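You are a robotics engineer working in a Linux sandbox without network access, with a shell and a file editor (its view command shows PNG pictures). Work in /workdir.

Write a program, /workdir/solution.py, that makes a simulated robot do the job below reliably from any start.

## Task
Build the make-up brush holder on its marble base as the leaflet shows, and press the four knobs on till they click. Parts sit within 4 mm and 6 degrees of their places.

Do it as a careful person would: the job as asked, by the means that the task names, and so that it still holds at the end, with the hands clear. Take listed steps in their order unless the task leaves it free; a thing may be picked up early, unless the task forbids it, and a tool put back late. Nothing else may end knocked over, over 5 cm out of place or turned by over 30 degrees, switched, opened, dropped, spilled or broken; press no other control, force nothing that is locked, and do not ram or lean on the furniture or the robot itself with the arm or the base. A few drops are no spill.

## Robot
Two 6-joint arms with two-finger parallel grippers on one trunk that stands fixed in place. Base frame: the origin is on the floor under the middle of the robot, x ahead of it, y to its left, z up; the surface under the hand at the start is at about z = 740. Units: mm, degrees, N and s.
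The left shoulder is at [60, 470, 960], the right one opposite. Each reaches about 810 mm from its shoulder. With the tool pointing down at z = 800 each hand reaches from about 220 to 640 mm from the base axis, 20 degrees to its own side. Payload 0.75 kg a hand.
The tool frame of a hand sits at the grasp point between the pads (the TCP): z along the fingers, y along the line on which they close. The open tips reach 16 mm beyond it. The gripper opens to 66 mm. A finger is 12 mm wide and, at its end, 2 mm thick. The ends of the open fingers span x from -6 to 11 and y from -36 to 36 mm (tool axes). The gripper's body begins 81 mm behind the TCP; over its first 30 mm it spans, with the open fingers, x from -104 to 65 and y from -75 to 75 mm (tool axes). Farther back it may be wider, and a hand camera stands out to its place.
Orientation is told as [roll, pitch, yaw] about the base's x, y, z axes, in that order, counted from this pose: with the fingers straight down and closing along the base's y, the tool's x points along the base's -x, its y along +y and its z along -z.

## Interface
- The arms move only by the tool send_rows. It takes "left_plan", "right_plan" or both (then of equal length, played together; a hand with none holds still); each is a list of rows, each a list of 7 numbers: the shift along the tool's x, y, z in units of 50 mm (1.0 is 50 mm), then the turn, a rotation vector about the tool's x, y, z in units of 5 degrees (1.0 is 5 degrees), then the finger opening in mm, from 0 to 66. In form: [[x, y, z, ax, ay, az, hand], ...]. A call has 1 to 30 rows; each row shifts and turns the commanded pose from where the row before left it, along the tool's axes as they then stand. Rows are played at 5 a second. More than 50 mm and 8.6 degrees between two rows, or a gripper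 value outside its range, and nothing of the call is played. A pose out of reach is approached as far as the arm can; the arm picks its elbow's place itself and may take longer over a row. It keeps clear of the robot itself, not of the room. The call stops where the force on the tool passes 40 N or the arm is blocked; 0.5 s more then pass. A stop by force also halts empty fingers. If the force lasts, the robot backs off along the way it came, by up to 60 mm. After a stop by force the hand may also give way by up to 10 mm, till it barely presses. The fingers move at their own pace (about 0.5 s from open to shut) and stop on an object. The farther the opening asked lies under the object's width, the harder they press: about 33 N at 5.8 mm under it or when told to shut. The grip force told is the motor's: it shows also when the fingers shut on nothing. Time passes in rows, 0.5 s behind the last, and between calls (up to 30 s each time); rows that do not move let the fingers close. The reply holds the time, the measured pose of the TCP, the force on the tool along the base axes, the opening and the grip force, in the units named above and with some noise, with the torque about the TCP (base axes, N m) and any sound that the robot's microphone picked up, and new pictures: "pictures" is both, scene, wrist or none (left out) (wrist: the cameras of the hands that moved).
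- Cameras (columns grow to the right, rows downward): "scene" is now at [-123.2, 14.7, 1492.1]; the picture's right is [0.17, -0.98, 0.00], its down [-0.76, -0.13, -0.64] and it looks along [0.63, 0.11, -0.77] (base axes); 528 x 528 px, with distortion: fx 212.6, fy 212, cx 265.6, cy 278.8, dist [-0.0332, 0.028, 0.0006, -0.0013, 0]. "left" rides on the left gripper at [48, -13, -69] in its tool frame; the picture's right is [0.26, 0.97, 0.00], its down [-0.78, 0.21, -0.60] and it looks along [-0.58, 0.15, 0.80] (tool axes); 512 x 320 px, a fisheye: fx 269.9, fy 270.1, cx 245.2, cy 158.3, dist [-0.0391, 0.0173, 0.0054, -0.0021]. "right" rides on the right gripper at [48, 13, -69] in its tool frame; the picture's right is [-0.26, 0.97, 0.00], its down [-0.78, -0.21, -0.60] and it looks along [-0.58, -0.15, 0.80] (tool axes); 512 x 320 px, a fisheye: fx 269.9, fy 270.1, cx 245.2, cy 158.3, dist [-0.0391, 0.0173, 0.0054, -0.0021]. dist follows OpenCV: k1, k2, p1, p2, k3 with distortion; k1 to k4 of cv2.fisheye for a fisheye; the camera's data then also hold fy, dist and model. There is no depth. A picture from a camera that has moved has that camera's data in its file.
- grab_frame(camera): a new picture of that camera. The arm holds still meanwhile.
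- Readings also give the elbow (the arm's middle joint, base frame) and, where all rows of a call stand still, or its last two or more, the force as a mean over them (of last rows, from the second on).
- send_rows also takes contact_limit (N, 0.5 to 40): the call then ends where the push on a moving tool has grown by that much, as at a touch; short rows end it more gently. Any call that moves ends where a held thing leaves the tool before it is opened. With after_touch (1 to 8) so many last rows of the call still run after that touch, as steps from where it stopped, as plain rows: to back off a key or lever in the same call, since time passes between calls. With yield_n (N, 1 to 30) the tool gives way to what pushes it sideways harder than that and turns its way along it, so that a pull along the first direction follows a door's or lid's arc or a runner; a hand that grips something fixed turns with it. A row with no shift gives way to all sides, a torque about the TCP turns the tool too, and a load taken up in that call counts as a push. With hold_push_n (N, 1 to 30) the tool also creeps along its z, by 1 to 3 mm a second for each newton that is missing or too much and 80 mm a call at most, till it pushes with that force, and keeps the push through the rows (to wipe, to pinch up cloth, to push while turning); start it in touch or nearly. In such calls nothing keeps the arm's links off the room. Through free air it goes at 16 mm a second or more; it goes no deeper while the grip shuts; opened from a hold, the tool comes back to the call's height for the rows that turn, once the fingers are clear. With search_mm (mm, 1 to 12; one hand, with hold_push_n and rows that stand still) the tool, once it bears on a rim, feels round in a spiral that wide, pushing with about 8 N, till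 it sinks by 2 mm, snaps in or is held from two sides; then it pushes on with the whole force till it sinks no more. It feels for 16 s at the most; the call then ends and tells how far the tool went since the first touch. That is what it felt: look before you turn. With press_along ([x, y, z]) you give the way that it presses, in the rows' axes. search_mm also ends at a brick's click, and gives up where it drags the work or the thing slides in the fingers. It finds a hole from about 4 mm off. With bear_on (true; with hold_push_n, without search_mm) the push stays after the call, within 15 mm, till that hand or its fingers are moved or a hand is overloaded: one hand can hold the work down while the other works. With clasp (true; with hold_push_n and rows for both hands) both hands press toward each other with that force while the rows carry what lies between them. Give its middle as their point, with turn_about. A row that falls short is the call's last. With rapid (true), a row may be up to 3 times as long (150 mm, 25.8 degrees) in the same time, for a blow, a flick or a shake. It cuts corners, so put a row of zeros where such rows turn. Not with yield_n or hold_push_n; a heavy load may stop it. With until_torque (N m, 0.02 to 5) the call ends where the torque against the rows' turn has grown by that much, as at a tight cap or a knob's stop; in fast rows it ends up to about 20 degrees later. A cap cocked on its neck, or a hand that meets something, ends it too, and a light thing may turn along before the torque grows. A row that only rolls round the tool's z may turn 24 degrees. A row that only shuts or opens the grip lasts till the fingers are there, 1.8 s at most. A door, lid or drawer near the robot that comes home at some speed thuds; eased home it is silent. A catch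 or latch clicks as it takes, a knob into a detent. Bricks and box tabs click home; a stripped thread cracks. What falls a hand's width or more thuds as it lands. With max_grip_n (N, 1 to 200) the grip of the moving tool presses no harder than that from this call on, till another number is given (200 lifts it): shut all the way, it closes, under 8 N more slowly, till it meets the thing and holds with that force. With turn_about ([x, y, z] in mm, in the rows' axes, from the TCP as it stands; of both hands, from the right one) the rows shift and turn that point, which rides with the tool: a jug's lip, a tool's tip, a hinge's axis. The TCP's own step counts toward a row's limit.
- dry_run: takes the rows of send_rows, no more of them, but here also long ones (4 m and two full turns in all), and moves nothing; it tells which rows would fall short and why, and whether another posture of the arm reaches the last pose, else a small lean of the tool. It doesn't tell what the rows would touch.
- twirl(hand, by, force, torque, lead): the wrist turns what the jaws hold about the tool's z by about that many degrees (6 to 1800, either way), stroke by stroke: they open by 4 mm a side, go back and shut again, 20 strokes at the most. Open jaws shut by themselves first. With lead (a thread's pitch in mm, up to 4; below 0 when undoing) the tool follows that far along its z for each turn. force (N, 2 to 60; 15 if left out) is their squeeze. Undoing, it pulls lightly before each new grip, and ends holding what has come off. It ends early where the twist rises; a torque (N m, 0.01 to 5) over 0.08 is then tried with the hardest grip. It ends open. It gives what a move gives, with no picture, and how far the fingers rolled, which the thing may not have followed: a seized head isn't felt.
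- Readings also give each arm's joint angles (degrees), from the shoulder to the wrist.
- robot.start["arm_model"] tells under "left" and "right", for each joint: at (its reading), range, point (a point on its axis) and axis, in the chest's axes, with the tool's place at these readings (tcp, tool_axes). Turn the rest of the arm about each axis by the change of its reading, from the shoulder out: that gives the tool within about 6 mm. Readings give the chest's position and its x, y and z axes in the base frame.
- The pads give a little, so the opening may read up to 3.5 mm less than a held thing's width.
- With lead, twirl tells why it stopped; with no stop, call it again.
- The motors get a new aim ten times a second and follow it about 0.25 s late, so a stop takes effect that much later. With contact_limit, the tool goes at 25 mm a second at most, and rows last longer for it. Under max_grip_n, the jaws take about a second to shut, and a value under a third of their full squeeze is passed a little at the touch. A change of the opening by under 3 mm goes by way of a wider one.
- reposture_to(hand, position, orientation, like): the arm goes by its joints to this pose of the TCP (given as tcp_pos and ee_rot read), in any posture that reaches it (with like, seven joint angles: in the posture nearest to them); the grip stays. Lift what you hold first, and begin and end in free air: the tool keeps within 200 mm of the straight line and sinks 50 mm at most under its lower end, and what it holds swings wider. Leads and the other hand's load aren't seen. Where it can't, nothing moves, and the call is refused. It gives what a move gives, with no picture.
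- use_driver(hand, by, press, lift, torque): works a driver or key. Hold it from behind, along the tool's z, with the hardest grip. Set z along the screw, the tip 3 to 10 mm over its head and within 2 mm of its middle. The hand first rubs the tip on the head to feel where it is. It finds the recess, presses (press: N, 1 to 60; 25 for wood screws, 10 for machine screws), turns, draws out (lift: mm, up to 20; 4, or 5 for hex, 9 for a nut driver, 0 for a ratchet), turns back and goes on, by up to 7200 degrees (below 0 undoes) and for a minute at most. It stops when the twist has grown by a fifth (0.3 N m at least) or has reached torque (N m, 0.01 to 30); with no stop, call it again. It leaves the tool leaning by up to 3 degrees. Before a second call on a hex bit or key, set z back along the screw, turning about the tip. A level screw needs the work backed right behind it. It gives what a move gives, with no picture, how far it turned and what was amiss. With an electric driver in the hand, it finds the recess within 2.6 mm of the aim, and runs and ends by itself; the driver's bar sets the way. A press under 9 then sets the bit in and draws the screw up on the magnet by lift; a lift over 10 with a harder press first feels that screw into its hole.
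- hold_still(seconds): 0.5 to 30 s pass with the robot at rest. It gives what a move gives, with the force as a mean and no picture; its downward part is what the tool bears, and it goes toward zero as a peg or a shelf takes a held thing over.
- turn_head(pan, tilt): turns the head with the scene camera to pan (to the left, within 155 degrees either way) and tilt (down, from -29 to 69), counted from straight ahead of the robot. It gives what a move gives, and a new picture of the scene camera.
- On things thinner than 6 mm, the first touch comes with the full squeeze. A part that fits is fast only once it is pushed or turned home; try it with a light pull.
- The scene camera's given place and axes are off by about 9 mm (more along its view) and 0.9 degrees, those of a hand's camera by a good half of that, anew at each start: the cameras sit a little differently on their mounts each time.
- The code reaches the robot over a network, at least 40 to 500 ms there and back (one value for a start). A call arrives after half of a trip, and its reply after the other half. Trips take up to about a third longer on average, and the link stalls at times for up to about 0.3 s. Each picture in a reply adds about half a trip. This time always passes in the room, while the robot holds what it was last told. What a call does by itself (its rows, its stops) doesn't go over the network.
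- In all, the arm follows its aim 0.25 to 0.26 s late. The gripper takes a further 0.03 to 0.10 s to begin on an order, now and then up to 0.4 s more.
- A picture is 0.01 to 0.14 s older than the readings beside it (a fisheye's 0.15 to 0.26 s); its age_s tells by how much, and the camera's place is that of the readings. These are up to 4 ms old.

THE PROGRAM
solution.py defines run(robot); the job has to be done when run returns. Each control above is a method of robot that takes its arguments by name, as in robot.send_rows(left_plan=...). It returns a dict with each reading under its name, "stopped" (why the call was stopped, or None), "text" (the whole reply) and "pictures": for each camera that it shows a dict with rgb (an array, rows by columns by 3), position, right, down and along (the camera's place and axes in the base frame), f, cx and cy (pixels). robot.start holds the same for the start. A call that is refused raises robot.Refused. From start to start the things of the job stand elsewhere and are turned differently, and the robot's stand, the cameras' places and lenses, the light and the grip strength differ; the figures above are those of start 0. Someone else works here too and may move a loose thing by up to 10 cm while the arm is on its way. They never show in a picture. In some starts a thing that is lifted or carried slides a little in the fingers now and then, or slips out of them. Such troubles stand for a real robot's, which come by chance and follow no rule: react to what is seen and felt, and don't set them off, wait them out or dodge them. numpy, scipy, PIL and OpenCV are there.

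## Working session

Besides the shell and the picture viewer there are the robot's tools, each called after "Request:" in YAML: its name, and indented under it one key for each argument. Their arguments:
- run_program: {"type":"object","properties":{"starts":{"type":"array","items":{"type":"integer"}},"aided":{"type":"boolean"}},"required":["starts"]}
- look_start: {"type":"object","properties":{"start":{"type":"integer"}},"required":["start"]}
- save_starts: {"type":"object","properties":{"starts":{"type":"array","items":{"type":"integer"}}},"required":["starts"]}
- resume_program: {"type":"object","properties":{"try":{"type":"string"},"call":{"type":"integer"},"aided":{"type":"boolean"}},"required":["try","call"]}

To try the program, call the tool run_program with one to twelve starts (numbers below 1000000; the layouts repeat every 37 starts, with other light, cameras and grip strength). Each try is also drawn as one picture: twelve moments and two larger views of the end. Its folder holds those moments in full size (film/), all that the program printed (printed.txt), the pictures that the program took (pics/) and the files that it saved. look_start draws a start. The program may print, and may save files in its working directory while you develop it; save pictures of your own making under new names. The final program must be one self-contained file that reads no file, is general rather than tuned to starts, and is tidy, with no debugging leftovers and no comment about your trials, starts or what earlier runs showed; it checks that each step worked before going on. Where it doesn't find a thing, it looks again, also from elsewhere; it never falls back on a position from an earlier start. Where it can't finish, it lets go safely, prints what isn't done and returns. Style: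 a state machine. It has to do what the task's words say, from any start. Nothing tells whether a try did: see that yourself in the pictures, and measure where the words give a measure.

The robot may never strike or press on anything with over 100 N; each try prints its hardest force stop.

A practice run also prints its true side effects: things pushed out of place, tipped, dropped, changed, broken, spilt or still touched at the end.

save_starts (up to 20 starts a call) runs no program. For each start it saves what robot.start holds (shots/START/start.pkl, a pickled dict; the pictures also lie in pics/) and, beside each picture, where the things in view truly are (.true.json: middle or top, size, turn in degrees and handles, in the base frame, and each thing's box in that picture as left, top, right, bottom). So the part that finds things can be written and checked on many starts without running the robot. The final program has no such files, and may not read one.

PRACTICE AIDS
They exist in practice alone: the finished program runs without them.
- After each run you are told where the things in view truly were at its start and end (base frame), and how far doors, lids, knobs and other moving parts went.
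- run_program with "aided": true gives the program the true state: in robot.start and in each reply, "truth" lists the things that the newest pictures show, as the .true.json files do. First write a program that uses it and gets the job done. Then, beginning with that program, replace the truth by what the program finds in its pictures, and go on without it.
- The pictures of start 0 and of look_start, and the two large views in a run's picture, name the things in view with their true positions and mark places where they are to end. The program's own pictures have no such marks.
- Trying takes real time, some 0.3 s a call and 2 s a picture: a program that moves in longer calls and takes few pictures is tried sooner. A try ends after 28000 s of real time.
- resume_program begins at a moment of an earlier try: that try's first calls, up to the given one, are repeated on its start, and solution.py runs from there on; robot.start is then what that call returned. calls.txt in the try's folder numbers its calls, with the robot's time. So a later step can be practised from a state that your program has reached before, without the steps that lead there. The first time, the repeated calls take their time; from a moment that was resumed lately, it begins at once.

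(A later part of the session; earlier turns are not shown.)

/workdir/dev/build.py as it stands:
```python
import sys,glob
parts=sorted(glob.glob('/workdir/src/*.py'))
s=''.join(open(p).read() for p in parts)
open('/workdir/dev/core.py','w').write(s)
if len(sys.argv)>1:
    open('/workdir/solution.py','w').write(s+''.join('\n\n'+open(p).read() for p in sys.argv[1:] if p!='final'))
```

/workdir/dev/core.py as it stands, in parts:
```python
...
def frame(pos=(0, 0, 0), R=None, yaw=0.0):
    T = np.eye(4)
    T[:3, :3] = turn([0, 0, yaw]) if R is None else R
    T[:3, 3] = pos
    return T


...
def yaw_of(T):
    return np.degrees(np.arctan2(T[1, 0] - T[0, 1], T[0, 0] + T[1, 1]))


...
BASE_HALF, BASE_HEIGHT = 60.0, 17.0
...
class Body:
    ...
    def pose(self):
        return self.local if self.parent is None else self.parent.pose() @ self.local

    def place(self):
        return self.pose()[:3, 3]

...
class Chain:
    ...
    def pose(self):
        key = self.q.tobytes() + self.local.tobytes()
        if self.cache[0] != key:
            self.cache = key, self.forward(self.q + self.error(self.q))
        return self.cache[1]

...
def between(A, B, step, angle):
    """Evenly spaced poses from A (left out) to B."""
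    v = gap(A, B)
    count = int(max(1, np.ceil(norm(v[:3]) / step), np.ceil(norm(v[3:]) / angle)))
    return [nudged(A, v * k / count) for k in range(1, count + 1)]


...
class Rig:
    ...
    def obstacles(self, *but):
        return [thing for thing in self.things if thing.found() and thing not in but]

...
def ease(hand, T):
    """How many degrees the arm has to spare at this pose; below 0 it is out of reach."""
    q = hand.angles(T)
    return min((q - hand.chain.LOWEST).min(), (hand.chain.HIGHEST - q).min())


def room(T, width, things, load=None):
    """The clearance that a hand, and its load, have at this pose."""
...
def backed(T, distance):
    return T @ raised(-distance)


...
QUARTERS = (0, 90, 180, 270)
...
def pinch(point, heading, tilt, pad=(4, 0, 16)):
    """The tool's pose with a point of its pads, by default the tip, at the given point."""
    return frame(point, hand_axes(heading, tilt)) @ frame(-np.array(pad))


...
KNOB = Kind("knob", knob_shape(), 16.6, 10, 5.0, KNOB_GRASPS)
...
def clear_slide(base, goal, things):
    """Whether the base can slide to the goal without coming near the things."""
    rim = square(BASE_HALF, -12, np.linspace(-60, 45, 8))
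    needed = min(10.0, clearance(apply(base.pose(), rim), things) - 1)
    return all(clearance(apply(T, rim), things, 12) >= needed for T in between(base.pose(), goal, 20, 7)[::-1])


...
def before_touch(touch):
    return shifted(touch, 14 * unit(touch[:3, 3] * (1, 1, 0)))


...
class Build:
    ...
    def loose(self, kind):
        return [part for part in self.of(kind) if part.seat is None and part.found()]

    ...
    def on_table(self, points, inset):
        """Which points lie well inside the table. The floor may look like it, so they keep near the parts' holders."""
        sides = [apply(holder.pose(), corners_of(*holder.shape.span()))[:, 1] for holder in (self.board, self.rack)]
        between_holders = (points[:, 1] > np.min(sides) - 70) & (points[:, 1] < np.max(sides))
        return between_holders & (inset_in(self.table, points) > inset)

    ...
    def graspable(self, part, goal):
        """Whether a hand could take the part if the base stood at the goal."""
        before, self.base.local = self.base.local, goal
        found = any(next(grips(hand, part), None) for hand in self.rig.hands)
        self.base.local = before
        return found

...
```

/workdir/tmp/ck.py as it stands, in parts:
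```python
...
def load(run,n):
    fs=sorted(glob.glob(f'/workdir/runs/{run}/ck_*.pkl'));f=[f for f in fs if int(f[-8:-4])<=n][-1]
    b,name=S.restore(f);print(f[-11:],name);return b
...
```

```bash
cd /workdir; cat src/h_job.py
```

```text
# ---------------------------------------------------------------- where the base should stand

def strain(rig, places):
    """How hard the arms find it to reach all seats of a base at these places (x, y, yaw)."""
    nearest_socket = places[:, 0] - PITCH * (abs(np.cos(places[:, 2] * RAD)) + abs(np.sin(places[:, 2] * RAD)))
    terms = [np.maximum(216 - nearest_socket, 0) / 7]
    for hand, askew_cost, limit, scale in ((rig.left, -0.8, 490, 25), (rig.right, 1.1, 610, 40)):
        x, y = (places[:, :2] - hand.chain.shoulder[:2]).T
        askew = abs(wrap(places[:, 2] - np.degrees(np.arctan2(y, x)), 90))
        terms.append(np.maximum(np.hypot(x, y) + askew_cost * askew - limit, 0) / scale)
    return np.linalg.norm(terms, axis=0)


def inset_in(outline, points):
    """How far the points lie inside a convex outline that runs anticlockwise."""
    along = unit(np.roll(outline, -1, 0) - outline)
    inward = np.c_[-along[:, 1], along[:, 0]]
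    return (points @ inward.T - (outline * inward).sum(1)).min(-1)


def off_path(points, start, ends):
    """The distances of points from the lines that lead from a start to each end."""
    way = ends - start
    t = np.clip((points - start) @ way.T / (np.square(way).sum(1) + 1e-9), 0, 1)
    return np.linalg.norm(points[:, None] - start - t[..., None] * way, axis=-1)


def plan_slide(rig, base, goal):
    """The hand and the grasp, on a free socket's wall, with which the base can be slid to the goal."""
    things, options = rig.obstacles(base), []
    path = [base.pose(), *between(base.pose(), goal, 50, 15)]
    for hand, (cost, grasp) in itertools.product(rig.hands, BASE.grasps):
        spare = min(15, *(ease(hand, T @ grasp) for T in path))
        trailing = norm((path[0] @ grasp)[:2, 3] - goal[:2, 3]) - norm(path[0][:2, 3] - goal[:2, 3])
        if spare > 1:
            options.append((cost - spare + 0.15 * trailing, len(options), hand, grasp))
    for _, _, hand, grasp in sorted(options)[:20]:
        if min(room(backed(T @ grasp, back), 18, things) for T in path for back in (0, 40)) > 4:
            return hand, grasp
    return None


def clear_slide(base, goal, things):
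    """Whether the base can slide to the goal without coming near the things."""
    rim = square(BASE_HALF, -12, np.linspace(-60, 45, 8))
    needed = min(10.0, clearance(apply(base.pose(), rim), things) - 1)
    return all(clearance(apply(T, rim), things, 12) >= needed for T in between(base.pose(), goal, 20, 7)[::-1])


def shoves(rig, base):
    """Ways of pushing the base a little: hand, its pose in the base's frame and goal; best first."""
    things = [thing for thing in rig.obstacles(base) if thing.parent is not base]
    options = []
    for yaw, distance in itertools.product(QUARTERS, (45, 75, 105)):
        goal = base.pose() @ frame(yaw=yaw) @ frame((distance, 0, 0)) @ frame(yaw=-yaw)
        cost = strain(rig, np.array([[*goal[:2, 3], yaw_of(goal)]]))[0] ** 2 + distance / 100
        options += [(cost, yaw, goal)] * clear_slide(base, goal, things)
    for _, yaw, goal in sorted(options, key=lambda option: option[0]):
        for tilt, hand in itertools.product((32, 25, 39, 15), rig.hands):
            touch = frame(yaw=yaw) @ pinch((-BASE_HALF - 5, 0, -10), 0, tilt)
            first = base.pose() @ before_touch(touch)
            path = [backed(first, 50), first, *between(first, goal @ touch, 40, 15)]
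            if (min(ease(hand, T) for T in path) > 2 and min(room(T, 50, things) for T in path) > 3
                    and room(first, 50, rig.obstacles()) > 3):
                yield hand, touch, goal
                break


def before_touch(touch):
    return shifted(touch, 14 * unit(touch[:3, 3] * (1, 1, 0)))


def base_goals(rig, base, table, knobs):
    """Poses to which the base can be slid, better than its own and best first, with the knobs in the way."""
    here = np.r_[base.place()[:2], yaw_of(base.pose())]
    yaws = here[2] + np.arange(-28, 29, 7)
    places = np.array(list(itertools.product(range(250, 560, 10), range(-30, 230, 10), yaws)))
    spots = np.reshape([knob.place()[:2] for knob in knobs], (-1, 2))
    in_way = off_path(spots, here[:2], places[:, :2]) < 105
    cost = (strain(rig, places) ** 2 + np.linalg.norm(places[:, :2] - here[:2], axis=1) / 300
            + abs(places[:, 2] - here[2]) / 100 + 0.5 * in_way.sum(0))
    slight = (np.linalg.norm(places[:, :2] - here[:2], axis=1) < 25) & (abs(places[:, 2] - here[2]) < 12)
    cost[slight | (inset_in(table, places[:, :2]) < 72)] = np.inf
    fixtures = [thing for thing in rig.obstacles() if not isinstance(thing, Part)]
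    for k in np.argsort(cost)[:(cost < 0.8 * strain(rig, here[None])[0] ** 2 - 0.2).sum()]:
        goal = frame((*places[k, :2], base.place()[2]), yaw=places[k, 2])
        if clear_slide(base, goal, fixtures):
            yield goal, [knob for knob, near in zip(knobs, in_way[:, k]) if near]


# ---------------------------------------------------------------- the job

ORDER = [WHITE, TEAL] + [POST] * 4 + [PANE] * 4 + [FRAME] + [KNOB] * 4
# Where the hands look from: x, y, heading and tilt.
SURVEY = [("left", 280, 330, 0, 0), ("left", 280, 110, 0, 0), ("right", 280, -330, 0, 0), ("right", 280, -110, 0, 0),
          ("right", 280, -70, 0, -12), ("right", 420, -130, 50, 0), ("right", 430, -240, 0, 0),
          ("right", 390, -430, 20, 0), ("right", 280, -280, -20, -15), ("left", 280, 110, -10, -15),
          ("left", 420, 130, -50, 0), ("left", 430, 240, 0, 0), ("left", 390, 430, -20, 0)]


class Build:
    """The job as a state machine: each state is a method that returns the next state."""

    MOST_ATTEMPTS, MOST_SETBACKS = 14, 7

    def __init__(self, robot):
        self.rig = rig = Rig(robot)
        self.base, self.leaflet = Part(rig, BASE), rig.add("leaflet", leaflet_shape())
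        self.rack, self.board = rig.add("rack", RACK), rig.add("board", BOARD)
        self.parts = [Part(rig, kind) for kind in ORDER]
        for slot, plate in enumerate(self.of(TEAL) + self.of(WHITE) + self.of(PANE)):
            plate.put(self.rack, frame((0, 40 * slot, 13)), [1.2, 0.7, 0.3, 1.5, 0.1, 0.5])
        for y, post in zip((84, 28, -28, -84), self.of(POST)):
            post.put(self.board, frame((0, y, 12)), [0.4, 0.4, 0.3, 0.3, 0.3, 1.0])
        self.of(FRAME)[0].put(self.board, frame((-100, 55, 21)), [1.0, 1.0, 0.3, 0.1, 0.1, 1.0])
        self.table, self.leaflet_score, self.misses = np.zeros((0, 2)), 0.5, []
        self.part = self.hand = self.fitter = self.trouble = self.last_seen = None
        self.shifts = self.setbacks = 0

    def run(self):
        state = self.wake
        while state:
            try:
                state = state()
            except (Trouble, self.rig.robot.Refused) as trouble:
                self.trouble, self.setbacks = trouble, self.setbacks + 1
                if state == self.finish:
                    state = self.report
                elif state == self.give_up:
                    state = self.finish
                else:
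                    state = self.recover if self.setbacks <= self.MOST_SETBACKS else self.give_up

    # What is known

    def of(self, kind):
        return [part for part in self.parts if part.kind is kind]

    def built(self, kind):
        return [part for part in self.of(kind) if part.seat is not None]

    def loose(self, kind):
        return [part for part in self.of(kind) if part.seat is None and part.found()]

    def due(self):
        """The sort of part that the leaflet asks for next."""
        return next((part.kind for part in self.parts if part.seat is None), None)

    def members(self, holder):
        return [part for part in self.parts if part.parent is holder and part.placed]

    def vacancy(self, kind, hand):
        """The next seat for a part (as poses in the base's frame), its mates and the points to watch."""
        posts = self.built(POST)
        if kind is WHITE:
            return [frame(-GROOVE_DEPTH * UP, yaw=yaw) for yaw in QUARTERS], [], [(-37, 0, 6), (37, 0, 6), (0, 0, 40)]
        if kind is TEAL:
            white, = self.built(WHITE)
            return [white.seat @ frame(yaw=yaw) for yaw in (90, 270)], [white], [(0, 0, z) for z in (6, 40, 80)]
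        if kind is FRAME:
            return [frame(POST_TOP * UP, yaw=yaw) for yaw in QUARTERS], posts, square(PITCH, 18, (PITCH,))
        free = [place for place in square(PITCH, 0, (0 if kind is PANE else PITCH,))
                if all(norm(part.seat[:2, 3] - place[:2]) > 9 for part in self.built(kind))]
        place = max(free, key=lambda place: norm(apply(self.base.pose(), place) - hand.chain.shoulder))
        if kind is POST:
            return [frame(place - SOCKET_DEPTH * UP, yaw=yaw) for yaw in QUARTERS], [], [(0, 0, 13), (0, 0, 32)]
        if kind is PANE:
            mates = [post for post in posts if norm(post.seat[:2, 3] - place[:2]) < 50]
            return [frame(place, yaw=bearing(place) + yaw) for yaw in (90, 270)], mates, [(-38, 0, 85), (38, 0, 85)]
        top = place + (POST_TOP + FRAME_HEIGHT + 1) * UP
        return [frame(top, yaw=yaw) for yaw in range(0, 360, 20)], self.built(FRAME), [(0, 0, 8), (0, 0, 25)]

    # Looking round

    def take_in(self, hand):
        """Notes all that the hand's camera shows of the table and of the things not yet found."""
        if not hand.calibrated:
            self.rig.calibrate(hand)
        view, = self.rig.look(hand)
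        colours = Colours(view, self.rig.woods)
        for holder in (self.base, self.board, self.rack):
            edged = [body for body in (holder, *self.members(holder)) if len(body.shape.rows)]
            if edged and holder.placed:
                view.fit(edged, need=0.45, least=12)
            elif edged:
                locate(colours, holder, self.members(holder), BASE_HEIGHT * (holder is self.base))
        dots = self.leaflet.shape.dots + (0, 0, TABLE_Z, 0, 0)
        for place in colours.spot(dots, lambda places: abs(places[:, 2]) < 50, self.leaflet_score)[:1]:
            self.leaflet.put(None, frame((*place[:2], TABLE_Z), yaw=place[2]), np.zeros(6))
            self.leaflet_score = colours.score(dots, place[None])[0]
        bare = np.r_[self.table, colours.table()].astype(np.float32)
        self.table = cv2.convexHull(bare)[:, 0].astype(float) if len(bare) else self.table
        self.note_knobs(colours)

    def note_knobs(self, colours):
        """Notes the loose knobs in a picture, passing over what other things and earlier misses account for."""
        taken, eye = [knob for knob in self.of(KNOB) if knob.parent is not None], colours.view.camera.place()
        holders = [holder for holder in (self.board, self.rack) if holder.placed]
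        fitted = np.reshape([knob.centre() for knob in taken], (-1, 3))
        for xy in colours.knobs(KNOB.shape):
            place = np.array([*xy, TABLE_Z + 9 * (clearance(np.array([(*xy, TABLE_Z + 4)]), holders) < 0)])
            top = place[None] + 14 * UP
            others = [thing for thing in self.rig.obstacles() if thing not in self.of(KNOB) or thing in taken]
            if blocked(eye, top, others)[0] or (off_path(fitted, eye, top) < 18).any():
                continue
            free = [knob for knob in self.of(KNOB) if knob not in taken]
            apart = [norm(knob.place() - place) if knob.placed else 32 for knob in free]
            if free and min(apart) <= 32 and sum(norm(miss - place) < 14 for miss in self.misses) < 2:
                taken.append(free[int(np.argmin(apart))])
                taken[-1].put(None, frame(place), [8, 8, 0.5, 0, 0, 0])
                taken[-1].studies = 0

    def missing(self):
        """What has to be found before the job can go on."""
        wanted = [self.base] + [part for part in self.parts if part.seat is None and part.kind is not KNOB]
        return [part for part in wanted if not part.found()] or (self.due() is KNOB and not self.loose(KNOB))

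    def unclicked(self):
        """Whether a knob on its pin has not been heard to click, or has been heard to leave its catch."""
        return self.rig.sounds.count("snap") - self.rig.sounds.count("pop") < len(self.built(KNOB))

    def on_table(self, points, inset):
        """Which points lie well inside the table. The floor may look like it, so they keep near the parts' holders."""
        sides = [apply(holder.pose(), corners_of(*holder.shape.span()))[:, 1] for holder in (self.board, self.rack)]
        between_holders = (points[:, 1] > np.min(sides) - 70) & (points[:, 1] < np.max(sides))
        return between_holders & (inset_in(self.table, points) > inset)

    def nearest_hand(self, place):
        empty = [hand for hand in self.rig.hands if not hand.load]
        return min(empty, key=lambda hand: norm(hand.chain.shoulder - place))

    def refind(self, thing):
        """Looks down on the place of a thing that may have been moved. False if it is not found."""
        place, yaw, members = thing.place(), yaw_of(thing.pose()), self.members(thing)
        hand = self.nearest_hand(place)
        give_way(self.rig.other(hand))
        go_look(hand, np.mean([body.place() for body in members or [thing]], 0) + 20 * UP, 300, 58)
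        colours = Colours(self.rig.look(hand)[0], self.rig.woods)

        def near(places):
            return (np.linalg.norm(places[:, :2] - place[:2], axis=1) < 170) & (abs(wrap(places[:, 2] - yaw)) < 44)

        if thing in self.of(KNOB):
            thing.placed = False
            self.note_knobs(colours)
            return thing.placed
        found = locate(colours, thing, members, BASE_HEIGHT * (thing is self.base), near)
        if thing is self.base:
            self.note_knobs(colours)
        return found

    def shoot_round(self, centre, distance):
        """Views of a place from three sides."""
        hand, shots = self.nearest_hand(centre), []
        give_way(self.rig.other(hand))

        def merit(eye):
            return min([220] + [norm(eye - shot.view.camera.place()) for shot in shots]) / 60

        for stand in self.rig.stands:
            go_look(hand, centre, distance, 55, merit=merit)
            shots.append(self.rig.shoot(hand, stand))
        return shots

    # The states

    def wake(self):
        for hand in self.rig.hands:
            hand.jump(rest_pose(hand))
        return self.survey

    def survey(self):
        """Looks over the table, from further places while something is missing, and from new ones after a setback."""
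        aside = 30 * np.sin(2.4 * self.setbacks)
        for number, (side, x, y, heading, tilt) in enumerate(SURVEY):
            if not self.missing() and (self.part or number > 3 and len(self.loose(KNOB)) == 4):
                break
            hand = getattr(self.rig, side)
            hand.opening = 66.0
            give_way(self.rig.other(hand))
            travel(hand, frame((x, y + aside, TABLE_Z + 280), hand_axes(heading + aside / 3, tilt)))
            self.take_in(hand)
        if self.missing():
            self.misses = []
< truncated lines 287-305 >
...], goal)
        else:
            self.slide_base(*plan, goal)
        return self.survey

    def slide_base(self, hand, grasp, goal):
        base = self.part = self.base
        self.hand = hand
        make_way(hand, *(T @ grasp for T in between(base.pose(), goal, 50, 15)))
        reach_for(hand, base, grasp, 18.0, 15)
        close_on(hand, base)
        base.join(hand.tool)
        hand.glide(goal @ inverse(base.local), step=7, free=False)
        self.leave_base()
        base.placed = self.refind(base)

    def graspable(self, part, goal):
        """Whether a hand could take the part if the base stood at the goal."""
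        before, self.base.local = self.base.local, goal
        found = any(next(grips(hand, part), None) for hand in self.rig.hands)
        self.base.local = before
        return found

    def shove(self):
        """Pushes the base, low down and with both fingertips, away from a part that leaves the hands no room."""
        rig, base = self.rig, self.base
        for hand, touch, goal in shoves(rig, base):
            if self.on_table(goal[None, :2, 3], 72)[0] and self.graspable(self.part, goal):
                way = goal[:3, 3] - base.place()
                make_way(hand, backed(base.pose() @ touch, 60), base.pose() @ touch, goal @ touch)
                self.hand, hand.opening = hand, 50.0
                travel(hand, backed(base.pose() @ before_touch(touch), 50))
                confirm_base(rig.look(hand), base)
                hand.glide(base.pose() @ before_touch(touch), step=8)
                hand.settle(base.pose() @ before_touch(touch), slack=(2.5, 1.5), tries=3)
                hand.glide(shifted(base.pose() @ touch, way), step=6, push=3 * unit(way), free=False)
                base.local = shifted(base.pose(), (hand.pose() - base.pose() @ touch)[:3, 3] * (1, 1, 0))
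                self.leave_base()
                self.refind(base)
                self.misses = []
                return self.survey
        raise Trouble(f"there is no room to take the {self.part.name}")

    def leave_base(self):
        T = self.base.pose()
        self.base.put(None, frame((*T[:2, 3], TABLE_Z + BASE_HEIGHT), yaw=yaw_of(T)), [5, 5, 0.4, 0.15, 0.15, 6])
        let_go(self.hand)

    def free_spots(self, part, goal):
        """Spots of bare table in easy reach that lie off the base's way to the goal, best first.

        A part that is due may have to change hands, so both arms should reach it.
        """
        rig, spots = self.rig, TABLE_CELLS[::2, ::2].reshape(-1, 3)
        size = norm(np.subtract(*part.shape.span())) / 2
        spots = spots[self.on_table(spots[:, :2], size + 18)
                      & (off_path(spots[:, :2], self.base.place()[:2], goal[None, :2, 3])[:, 0] > size + 133)]
        reach = np.array([np.linalg.norm((spots - hand.chain.shoulder)[:, :2], axis=1) for hand in rig.hands])
        cost = (np.maximum(abs(reach.min(0) - 470) - 80, 0) + 0.25 * np.linalg.norm(spots - part.place(), axis=1)
                + 0.5 * reach.max(0) * (part.kind is self.due()))
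        wanted = max(42, size + 12)
        free = [spot for spot in spots[np.argsort(cost)] if clearance(spot[None], rig.obstacles(part), 100) > wanted]
        return distinct(np.reshape(free, (-1, 3)), 45.0, 30)

    def handy(self, part, T):
        """Whether the part could be taken to its seat from this pose."""
        before = part.parent, part.local
        part.parent, part.local = None, T
        grasp = self.best_plan(part)[3]
        part.parent, part.local = before
        return grasp is not None

    def restage(self, part, goal):
        """Moves a part to a free spot of the table, where it is out of the way and easier to take."""
        options = {hand: list(grips(hand, part)) for hand in self.rig.hands}
        self.part, self.hand, self.fitter, self.last_seen = part, None, None, part.centre()
        for spot in self.free_spots(part, goal):
            for poses in stages(part, spot):
                plans = [(*plan_move(hand, part, poses, options[hand]), hand) for hand in options]
                _, grasp, index, hand = max(plans, key=lambda plan: plan[0])
                if grasp is not None and (part.kind is not self.due() or self.handy(part, poses[index])):
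                    self.hand = hand
                    pick(hand, part, grasp)
                    return set_down(hand, poses[index])
        raise Trouble(f"the {part.name} or its seat is out of reach")

    def best_plan(self, part):
        """The score, hand and grasp that suit the part and its seat best, and what is known of that seat."""
        plans = []
        for hand in self.rig.hands:
            seats, mates, sights = self.vacancy(part.kind, hand)
            score, grasp, index = plan_move(hand, part, [self.base.pose() @ seat for seat in seats])
            plans.append((score, part, hand, grasp, seats[index or 0], mates, sights))
        return max(plans, key=lambda plan: plan[0])

    def fetch(self):
        """Picks up a part of the sort that is due: one that is astray first, and of the knobs the hardest to reach."""
        kind, self.fitter = self.due(), None
        if self.unclicked():
            return self.press_again
        if kind is None:
            return self.finish
        parts = sorted(self.loose(kind), key=lambda part: (part.parent is not None, -lean_of(part.pose()) // 20))
        plans = map(self.best_plan, parts)
        if kind is KNOB:
            plan = min(plans, key=lambda plan: plan[0])
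        else:
            plan = next((plan for plan in plans if plan[3] is not None), None)
        if plan is None or plan[3] is None:
            self.part, self.setbacks = plan[1] if plan else parts[0], self.setbacks + 1
            self.hand, self.last_seen = None, self.part.centre()
            if self.setbacks in range(3, self.MOST_SETBACKS) and not self.graspable(self.part, self.base.pose()):
                return self.shove
            self.restage(self.part, self.base.pose())
            return self.fetch if self.setbacks <= self.MOST_SETBACKS else self.give_up
        _, self.part, self.hand, grasp, *target = plan
        self.last_seen = self.part.centre()
        pick(self.hand, self.part, grasp)
        self.fitter = Fitter(self.hand, self.base, *target)
        self.fitter.watch()
        return self.carry

    def carry(self):
        f = self.fitter
        for height in [None] if f.engaged() else f.stops():
            if height:
                travel(f.hand, f.above(height))
            f.look(slide=2.0)
        return self.seat

    def seat(self):
        """Makes one attempt to seat the part and looks at what came of it; now and then from a new side."""
        f = self.fitter
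        if f.attempts >= (4 if f.kind is KNOB else self.MOST_ATTEMPTS):
            self.trouble, self.setbacks = f"the {f.kind.name} would not go in", self.setbacks + 1
            if f.kind is not KNOB or self.setbacks > self.MOST_SETBACKS:
                return self.give_up
            self.put_back()
            return self.study
        f.attempts += 1
        home = ROUTINES[f.kind](f, f.attempts - 1)
        f.look(slide=0.8)
        if f.kind is KNOB and f.clicked() or f.seated() and (home or f.kind not in (WHITE, KNOB)):
            return self.release
        return self.seat if f.attempts % 3 else self.change_view

    def change_view(self):
        f = self.fitter
        f.watch(shun=f.watcher.camera.place())
        return self.carry

    def release(self):
        f = self.fitter
        resting = f.seat @ lean_white(f) if f.kind is WHITE else f.seat
        f.part.seat = f.seat
        f.part.put(self.base, resting, SEAT_DOUBTS.get(f.kind, LEAN_DOUBTS)[0 if f.kind is WHITE else -1])
        let_go(f.hand)
        return self.check

    def check(self):
        """Sees that the part has stayed in its seat."""
        f = self.fitter
        f.hand.grip(66.0, 2)
        views = self.rig.look(f.watcher, f.hand)
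        confirm_base(views, self.base)
        if confirm_seated(views, f.part) is False:
            raise Gone(f.part)
        if f.kind is TEAL and confirm_seated(views, f.mates[0]) is False:
            self.part, self.last_seen = f.mates[0], f.mates[0].centre()
            raise Gone(self.part)
        self.setbacks, self.fitter = 0, None
        return self.survey

    def recover(self):
        """After a setback: keeps what is still held, and has the things concerned found again."""
        hand, part, trouble = self.hand, self.part, self.trouble
        load = hand.load if hand else None
        if load is self.base:
            self.leave_base()
        elif load and hand.holds(load.kind):
            return self.carry_on
        elif load:
            self.last_seen = part.centre()
            part.go_back()
            if part.kind is KNOB:
                part.put(None, frame((*self.last_seen[:2], TABLE_Z)), np.zeros(6))
            let_go(hand)
        for hand in self.rig.hands:
            if room(hand.pose(), hand.width, self.rig.obstacles()) < 15:
                let_go(hand)
        self.fitter = None
        if isinstance(trouble, Gone) and trouble.thing is self.base or part is self.base:
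            self.base.placed = self.refind(self.base)
        elif part is None:
            pass
        elif part.kind is KNOB:
            return self.study if isinstance(trouble, Unclear) else self.seek_knob(dropped=bool(load))
        elif load or part.parent not in (self.board, self.rack) or self.setbacks > 1 or not self.refind(part.parent):
            return self.search
        return self.survey

    def carry_on(self):
        """Goes on with the part that is still in the fingers."""
        if self.fitter is None:
            self.put_back()
            return self.survey
        if isinstance(self.trouble, Gone) and self.trouble.thing is self.base:
            self.refind(self.base)
        return self.change_view

    def seek_knob(self, dropped):
        """Looks for a knob anew, unless it is on its pin. A place that has failed twice is passed over for a while."""
        knob = self.part
        if knob.seat is not None and self.unclicked() and isinstance(self.trouble, Gone):
            knob.seat = None
            knob.put(None, frame((*knob.place()[:2], TABLE_Z)), np.zeros(6))
        if knob.seat is not None:
            return self.survey
        self.misses += [] if dropped else [knob.place()]
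        return self.study if self.refind(knob) and dropped else self.survey

    def study(self):
        """Looks at a knob from three sides to tell whether it stands, or how it lies."""
        knob, place = self.part, self.part.place()
        shots = self.shoot_round(knob.centre(), 120)
        guesses = [guess(knob, KNOB_DOUBT, frame(knob.centre()))] + knob_guesses(knob)
        found = confirm([shot.view for shot in shots], knob, guesses, enough=1.0, bias=0.0)
        knob.placed, knob.studies = bool(found) and any(shot.shows(knob) for shot in shots), knob.studies + 1
        self.misses += [] if knob.placed else [place]
        return self.survey

    def press_again(self):
        """Takes hold of the seated knobs in turn, the last one first, and presses them till the click is heard."""
        for knob in sorted(self.built(KNOB), key=lambda knob: knob is not self.part):
            plans = [(*plan_move(hand, knob, [knob.pose()]), hand) for hand in self.rig.hands]
            _, grasp, _, hand = max(plans, key=lambda plan: plan[0])
            if self.unclicked() and grasp is not None:
                self.part, self.hand, knob.studies = knob, hand, 2
                reach_for(hand, knob, shifted(grasp, 3 * UP), KNOB.opening, 28)
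                hand.grip(0, 3)
                for force in (3, 8, 15):
                    if self.unclicked():
                        hand.glide(shifted(hand.pose(), -4 * UP), push=-force * UP, free=False)
                hand.opening = KNOB.opening
                let_go(hand)
        if self.unclicked():
            raise Trouble("a knob would not click")
        return self.survey

    def search(self):
        """Finds a part that has gone missing, and any of its neighbours that it has upset."""
        lost, centre = self.part, np.array([*self.last_seen[:2], TABLE_Z + 40])
        shots = self.shoot_round(centre, 240 if self.setbacks % 2 else 320)
        views = [shot.view for shot in shots]
        near = [part for part in self.parts if part.seat is None and part.kind is not KNOB and part is not lost
                and part.placed and norm(part.centre() - centre) < 190]
        for part in near:
            part.placed = confirm(views, part, [guess(part, doubt) for doubt in LEAN_DOUBTS], need=0.36) is not False
        if lost.placed:
            found = confirm(views, lost, [guess(lost, doubt) for doubt in LEAN_DOUBTS], need=0.48)
            lost.placed = bool(found) and False not in [shot.shows(lost) for shot in shots]
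        seat, lost.seat = lost.seat, lost.seat if lost.placed else None
        for part in sorted([lost] + near, key=lambda part: part.kind is not FRAME):
            if not part.placed:
                part.placed = Hunt(shots, part, self.rig.obstacles()).find(centre, 200) or part is not lost
        if not lost.placed and lost.origin is None and lost.parent is not None:  # its holder may have been mistaken
            lost.placed, lost.parent.placed = True, False
        elif not lost.placed:
            raise Trouble(f"the {lost.name} was not found")
        if seat is not None and at_seat(lost.kind, inverse(self.base.pose() @ seat) @ lost.pose()):
            lost.seat = seat
            lost.put(self.base, seat, LEAN_DOUBTS[-1])
        return self.survey

    def put_back(self):
        holder, local = self.part.origin
        f = self.fitter
        if f and f.engaged():
            f.lift(f.kind.entry + 12)
            if f.height() < f.kind.entry + 2:
                raise Trouble(f"the {f.kind.name} is stuck")
        self.fitter = None
        set_down(self.hand, local if holder is None else holder.pose() @ local)
        if holder is not None:
            self.part.go_back()

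    def give_up(self):
        """Puts a part that is still held back where it came from."""
        if self.hand and self.hand.load is self.base:
            self.leave_base()
        elif self.hand and self.hand.load:
            self.put_back()
        return self.finish

    def finish(self):
        for hand in self.rig.hands:
            if hand.load:
                let_go(hand)
        for hand in self.rig.hands:
            hand.opening = 66.0
            travel(hand, rest_pose(hand))
        return self.report

    def report(self):
        left = [part.name for part in self.parts if part.seat is None]
        left += ["a knob's click"] * self.unclicked()
        print(f"Not done ({self.trouble}): " + ", ".join(left) if left else "The holder is built.")


def run(robot):
    Build(robot).run()
```

```bash
cd /workdir; cat src/e_plan.py
```

```text
# ---------------------------------------------------------------- finding room for the arms

def cloud_of(hulls, spacing):
    """Points spread over the edges and diagonals of convex pieces."""
    points = [np.linspace(a, b, int(norm(b - a) / spacing) + 2)
              for hull in map(np.array, hulls) for k, a in enumerate(hull) for b in hull[:k]]
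    points = np.concatenate(points)
    return points[np.unique(np.round(points / (0.7 * spacing)), axis=0, return_index=True)[1]]


def skin_of(box, margin, spacing):
    """Points spread over the faces of a box that has been widened by a margin."""
    low, high = np.min(box, 0) - margin, np.max(box, 0) + margin
    ticks = [np.linspace(a, b, int((b - a) / spacing) + 2) for a, b in zip(low, high)]
    grid = np.array(list(itertools.product(*ticks)))
    return grid[((grid == low) | (grid == high)).any(1)]


BODY_CLOUD = np.concatenate([skin_of(box, 7.0, 18.0) for box in BODY_HULLS])
FINGER_CLOUD = np.r_[cloud_of(FINGER_HULLS[:1], 7.0), cloud_of(FINGER_HULLS[1:], 16.0)]


def hand_cloud(width):
    finger = FINGER_CLOUD + (0, width / 2, 0)
    return np.r_[finger, finger * (1, -1, 1), BODY_CLOUD]


def clearance(points, things, enough=40.0):
    """The least distance from the points to the things."""
    least = enough
    for thing in things:
        T, boxes = thing.pose(), np.array(thing.shape.boxes, float)
        span = apply(T, corners_of(*thing.shape.span()))
        near = points[((points > span.min(0) - least) & (points < span.max(0) + least)).all(1)]
        if len(near):
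            P = apply(inverse(T), near)
            outside = np.maximum(boxes[:, None, 0] - P, P - boxes[:, None, 1])
            depth = np.minimum(outside.max(-1), 0)
            least = min(least, (np.linalg.norm(np.maximum(outside, 0), axis=-1) + depth).min())
    return least


def arm_spheres(hand, T):
    """Centres and radii of balls that hold the forearm and the hand."""
    _, joints, _ = hand.chain.walk(hand.chain.solve(T))
    on_hand = np.array([(0, 0, -160, 42), (0, 0, -110, 45), (0, -50, -95, 36), (0, 50, -95, 36), (-72, 0, -108, 48),
                        (45, 0, -78, 38), (0, -30, -50, 38), (0, 30, -50, 38), (0, -22, -5, 26), (0, 22, -5, 26)])
    forearm = np.c_[np.linspace(joints[2], joints[3], 7), np.full(7, 50.0)]
    return np.r_[forearm, np.c_[apply(T, on_hand[:, :3]), on_hand[:, 3]]]


def arm_gap(first, second):
    apart = np.linalg.norm(first[:, None, :3] - second[None, :, :3], axis=-1)
    return (apart - first[:, None, 3] - second[None, :, 3]).min()


def ease(hand, T):
    """How many degrees the arm has to spare at this pose; below 0 it is out of reach."""
    q = hand.angles(T)
    return min((q - hand.chain.LOWEST).min(), (hand.chain.HIGHEST - q).min())


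def room(T, width, things, load=None):
    """The clearance that a hand, and its load, have at this pose."""
    points = hand_cloud(width)
    if load is not None:
        points = np.r_[points, apply(load.local, load.shape.cloud())]
    points = apply(T, points)
    return min(clearance(points, things), points[:, 2].min() - TABLE_Z + 4)


# Rise, pull towards the shoulder, and the share of the way at each end that does nothing else.
DETOURS = ((0, 0, 0), (40, 0, 0), (40, 0, 0.2), (40, 50, 0), (90, 0, 0), (90, 0, 0.25), (90, 50, 0), (130, 0, 0.25),
           (90, 110, 0), (150, 60, 0), (150, 30, 0.25), (150, 130, 0), (180, 70, 0.25), (220, 160, 0), (230, 110, 0.25))


def route(hand, goal):
    """Joint readings that lead to a true pose, over or round what is in the way; None if there are none."""
    rig, chain = hand.rig, hand.chain
    other, things = rig.other(hand), rig.obstacles(hand.load)
    spheres = arm_spheres(other, other.pose())
    if arm_gap(arm_spheres(hand, goal), spheres) < 0:
        return None
    start, end = chain.q, hand.angles(goal)
    count = max(2, norm(gap(hand.pose(), goal)[:3]) / 22, abs(end - start).max() / 6)

    def margin(T):
        return min(room(T, hand.width, things, hand.load), arm_gap(arm_spheres(hand, T), spheres))

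    ends = [(T, min(margin(T) - 1, 10)) for T in (hand.pose(), goal)]

    def safe(q, enough):
        T = chain.forward(q + chain.error(q))
        wanted = min(least + 0.25 * norm(gap(E, T) * (1, 1, 0, 2, 2, 2)) for E, least in ends)
        return q[2] > min(22, start[2] - 1) and q[4] > min(8, start[4] - 1) and margin(T) > min(wanted, enough)

    for enough, (rise, pull, wait) in itertools.product((22, 11), DETOURS):
        path = []
        for t in np.linspace(0, 1, int(count / (1 - wait) + norm([rise, pull]) / 14) + 1)[1:]:
            s = np.clip((t - wait) / (1 - 2 * wait), 0, 1)
            T = chain.forward(start + (3 - 2 * s) * s * s * (end - start))
            inward = unit((chain.shoulder - T[:3, 3]) * (1, 1, 0))
            height = min(1, min(t, 1 - t) / (wait or 0.25))
            path.append(chain.solve(shifted(T, height * rise * UP + height ** 3 * pull * inward)))
            if not safe(path[-1], enough):
                break
        else:
            if hand.can_play(path):
                return path
    return None


def rest_pose(hand):
    return frame(hand.chain.shoulder + (240, -130 * hand.sign, 60), hand_axes(-15 * hand.sign))


def give_way(hand):
    """Draws an empty hand back to its own side. False if it cannot go, or is there already."""
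    out = hand.load is None and norm(hand.pose()[:2, 3] - hand.chain.shoulder[:2]) > 300
    path = out and route(hand, rest_pose(hand))
    if path:
        hand.play(path)
    return bool(path)


def travel(hand, goal):
    """Takes the hand through free air to a true pose; the other arm gives way if it has to."""
    path = route(hand, goal) or give_way(hand.rig.other(hand)) and route(hand, goal)
    if not path:
        raise Trouble(f"no free way for the {hand.side} arm")
    hand.play(path)


def sight_pose(hand, target, heading, tilt, distance, off_axis=42.0):
    """The tool's pose from which its camera sees the target between the open fingers."""
    R, eye = hand_axes(heading, tilt), hand.camera.local[:3, 3]
    line = unit(np.array([-np.sin(off_axis * RAD), -eye[1] / 110, np.cos(off_axis * RAD)]))
    return frame(target - R @ (eye + distance * line), R)


def lookouts(hand, points, distance, pitch, avoid=(), merit=None):
    """Poses from which the hand's camera sees the points, clear of the other arm's poses; best first."""
    rig, target = hand.rig, np.mean(points, 0)
    other, things = rig.other(hand), rig.obstacles(hand.load)
    taken = [arm_spheres(other, T) for T in (other.pose(), *avoid)]
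    outward, options = bearing(target - hand.chain.shoulder), []
    for swing in range(-105, 106, 15):
        for steeper in (-10, 0, 10, 20, 32):
            for farther in (0, 30, 70, 120, 200):
                view = 90 - pitch - steeper
                off_axis = min(42.0, max(view + 5, 25))
                T = sight_pose(hand, target, outward + swing, view - off_axis, distance + farther, off_axis)
                eye = (T @ hand.camera.local)[:3, 3]
                score = -abs(steeper) / 20 - farther / 50 - abs(swing) / 200 + (merit(eye) if merit else 0)
                options.append((norm(gap(hand.pose(), T)[:3]) / 400 - score, len(options), T, eye))
    heapq.heapify(options)
    while options:
        cost, index, T, eye = heapq.heappop(options)
        if eye is None:
            if min(arm_gap(arm_spheres(hand, T), spheres) for spheres in taken) > 25:
                if room(T, 66.0, things, hand.load) > 25:
                    yield T
        elif ease(hand, T) > 3:
            heapq.heappush(options, (cost + 4 * blocked(eye, points, things).mean(), index, T, None))


def go_look(hand, points, distance, pitch, avoid=(), merit=None):
    """Takes the hand, wide open, to where it sees the points."""
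    for T in itertools.islice(lookouts(hand, np.reshape(points, (-1, 3)), distance, pitch, avoid, merit), 0, 12, 2):
        if norm(gap(hand.pose(), T)[:3]) < 8 and norm(gap(hand.pose(), T)[3:]) < 3:
            return
        path = route(hand, T)
        if path:
            hand.opening = 66.0
            hand.play(path)
            return
    if not give_way(hand.rig.other(hand)):
        raise Trouble(f"no place from which the {hand.side} hand can look")
    go_look(hand, points, distance, pitch, avoid, merit)


def make_way(hand, *poses):
    """Draws the other hand back if its arm is too near to these poses."""
    other = hand.rig.other(hand)
    if min(arm_gap(arm_spheres(hand, T), arm_spheres(other, other.pose())) for T in poses) < 25:
        travel(other, rest_pose(other))


def backed(T, distance):
    return T @ raised(-distance)


def let_go(hand, distance=45.0):
    """Takes the strain off the arm, opens the fingers a little and draws them back."""
    hand.load = None
    with contextlib.suppress(Trouble):
        hand.glide(hand.pose(), free=False)
    hand.grip(min(66.0, max(hand.opening, hand.width + 12)))
    hand.glide(backed(hand.pose(), distance), step=7, free=False)
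```

```bash
cd /workdir; cat > tmp/t77.py <<'E'
from ck import *
b=load('031_start151',745);b.part=b.loose(KNOB)[0];rig,base=b.rig,b.base
print(base.place(),yaw_of(base.pose()),[ (t.name,t.place().round()) for t in rig.obstacles(base) if t.parent is not base])
things = [thing for thing in rig.obstacles(base) if thing.parent is not base]
for yaw, distance in itertools.product(QUARTERS, (45, 75, 105)):
    goal = base.pose() @ frame(yaw=yaw) @ frame((distance, 0, 0)) @ frame(yaw=-yaw)
    cs=clear_slide(base, goal, things)
    print(yaw,distance,goal[:2,3].round(),cs,b.graspable(b.part,goal),b.on_table(goal[None,:2,3],72))
    if not cs or distance!=75: continue
    for tilt, hand in itertools.product((32, 25, 39, 15), rig.hands):
        touch = frame(yaw=yaw) @ pinch((-BASE_HALF - 5, 0, -10), 0, tilt)
        first = base.pose() @ before_touch(touch)
        path = [backed(first, 50), first, *between(first, goal @ touch, 40, 15)]
        print('   ',tilt,hand.side,round(min(ease(hand, T) for T in path)),round(min(room(T, 50, things) for T in path),1),round(room(first, 50, rig.obstacles()),1), first[:3,3].round(), first[:3,2].round(2))
E
python dev/build.py tmp/dbg.py >/dev/null; cd tmp; python t77.py; grep -n "def pinch" -A8 ../src/*.py; grep -n "def hand_axes" -A6 ../src/*.py; grep -n "BODY_HULLS\s*=" -A5 ../src/*.py;  grep -n "FINGER_HULLS\s*=" -A4 ../src/*.py
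```

```text
ck_0745.pkl recover
[387.3  48.4 756.8] 173.70454785622368 [('deck', array([ 0., -0., -0.])), ('leaflet', array([705., 155., 740.])), ('rack', array([439., 201., 740.])), ('board', array([ 533., -166.,  740.])), ('knob', array([263.,  49., 740.]))]
0 45 [343.  53.] True False [ True]
0 75 [313.  57.] False False [ True]
0 105 [283.  60.] False False [False]
90 45 [382.   4.] False True [ True]
90 75 [379. -26.] False True [ True]
90 105 [376. -56.] False True [ True]
180 45 [432.  44.] True True [ True]
180 75 [462.  40.] True True [ True]
    32 left 22 -11.9 -7.7 [304.  58. 763.] [ 0.5 -0.1 -0.8]
    32 right 5 -11.9 -7.7 [304.  58. 763.] [ 0.5 -0.1 -0.8]
    25 left 23 0.6 1.4 [306.  57. 763.] [ 0.4 -0.1 -0.9]
    25 right 4 0.6 1.4 [306.  57. 763.] [ 0.4 -0.1 -0.9]
    39 left 23 -14.9 -3.2 [302.  58. 762.] [ 0.6 -0.1 -0.8]
    39 right 5 -14.9 -3.2 [302.  58. 762.] [ 0.6 -0.1 -0.8]
    15 left 23 9.5 1.2 [309.  57. 763.] [ 0.3 -0.  -1. ]
    15 right -3 9.5 1.2 [309.  57. 763.] [ 0.3 -0.  -1. ]
180 105 [492.  37.] True True [ True]
270 45 [392.  93.] True True [ True]
270 75 [396. 123.] False True [ True]
270 105 [399. 153.] False True [ True]
../src/f_parts.py:42:def pinch(point, heading, tilt, pad=(4, 0, 16)):
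../src/f_parts.py-43-    """The tool's pose with a point of its pads, by default the tip, at the given point."""
../src/f_parts.py-44-    return frame(point, hand_axes(heading, tilt)) @ frame(-np.array(pad))
../src/f_parts.py-45-
../src/f_parts.py-46-
../src/f_parts.py-47-def plate_grasps(height, offset):
../src/f_parts.py-48-    return [(0.2 * abs(tilt), frame(yaw=yaw) @ pinch((-offset, 0, height - 19), 0, tilt))
../src/f_parts.py-49-            for yaw in (0, 180) for tilt in (0, -12, 12, -24, 24)]
../src/f_parts.py-50-
../src/a_geom.py:107:def hand_axes(heading, tilt=0.0):
../src/a_geom.py-108-    """Tool pointing down, its camera looking along heading, the fingers tilted that way."""
../src/a_geom.py-109-    return turn([0, 0, heading]) @ turn([0, -tilt, 0]) @ DOWN
../src/a_geom.py-110-
../src/a_geom.py-111-
../src/a_geom.py-112-def read_pose(reply, side):
../src/a_geom.py-113-    R = Rotation.from_euler("xyz", reply[side + "_ee_rot"], degrees=True).as_matrix()
../src/b_shapes.py:260:BODY_HULLS = ([(x, y, z) for x in (-22, 22) for y in (-75, 75) for z in (-81, -110)],
../src/b_shapes.py-261-              [(x, y, z) for x in (-30, 30) for y in (-32, 32) for z in (-81, -230)],
../src/b_shapes.py-262-              [(x, y, z) for x in (-106, -30) for y in (-26, 26) for z in (-81, -140)],
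../src/b_shapes.py-263-              [(x, y, z) for x in (22, 68) for y in (-28, 28) for z in (-58, -100)])
../src/b_shapes.py-264-
../src/b_shapes.py-265-
../src/b_shapes.py:255:FINGER_HULLS = ([(7, 0, 16), (-1, 0, 16), (9, 2.2, 16), (-1, 2.2, 16), (19, 5, -38), (20, 25, -38),
../src/b_shapes.py-256-                 (-20, 5, -38), (-20, 25, -38)],
../src/b_shapes.py-257-                [(x, y, z) for y in (5, 29) for x, z in ((19, -38), (26, -45), (28, -53), (24, -60), (20, -62),
../src/b_shapes.py-258-                                                         (-26, -62), (-20, -38))],
../src/b_shapes.py-259-                [(x, y, z) for x in (-26, 20) for y in (6, 32) for z in (-60, -85)])
```

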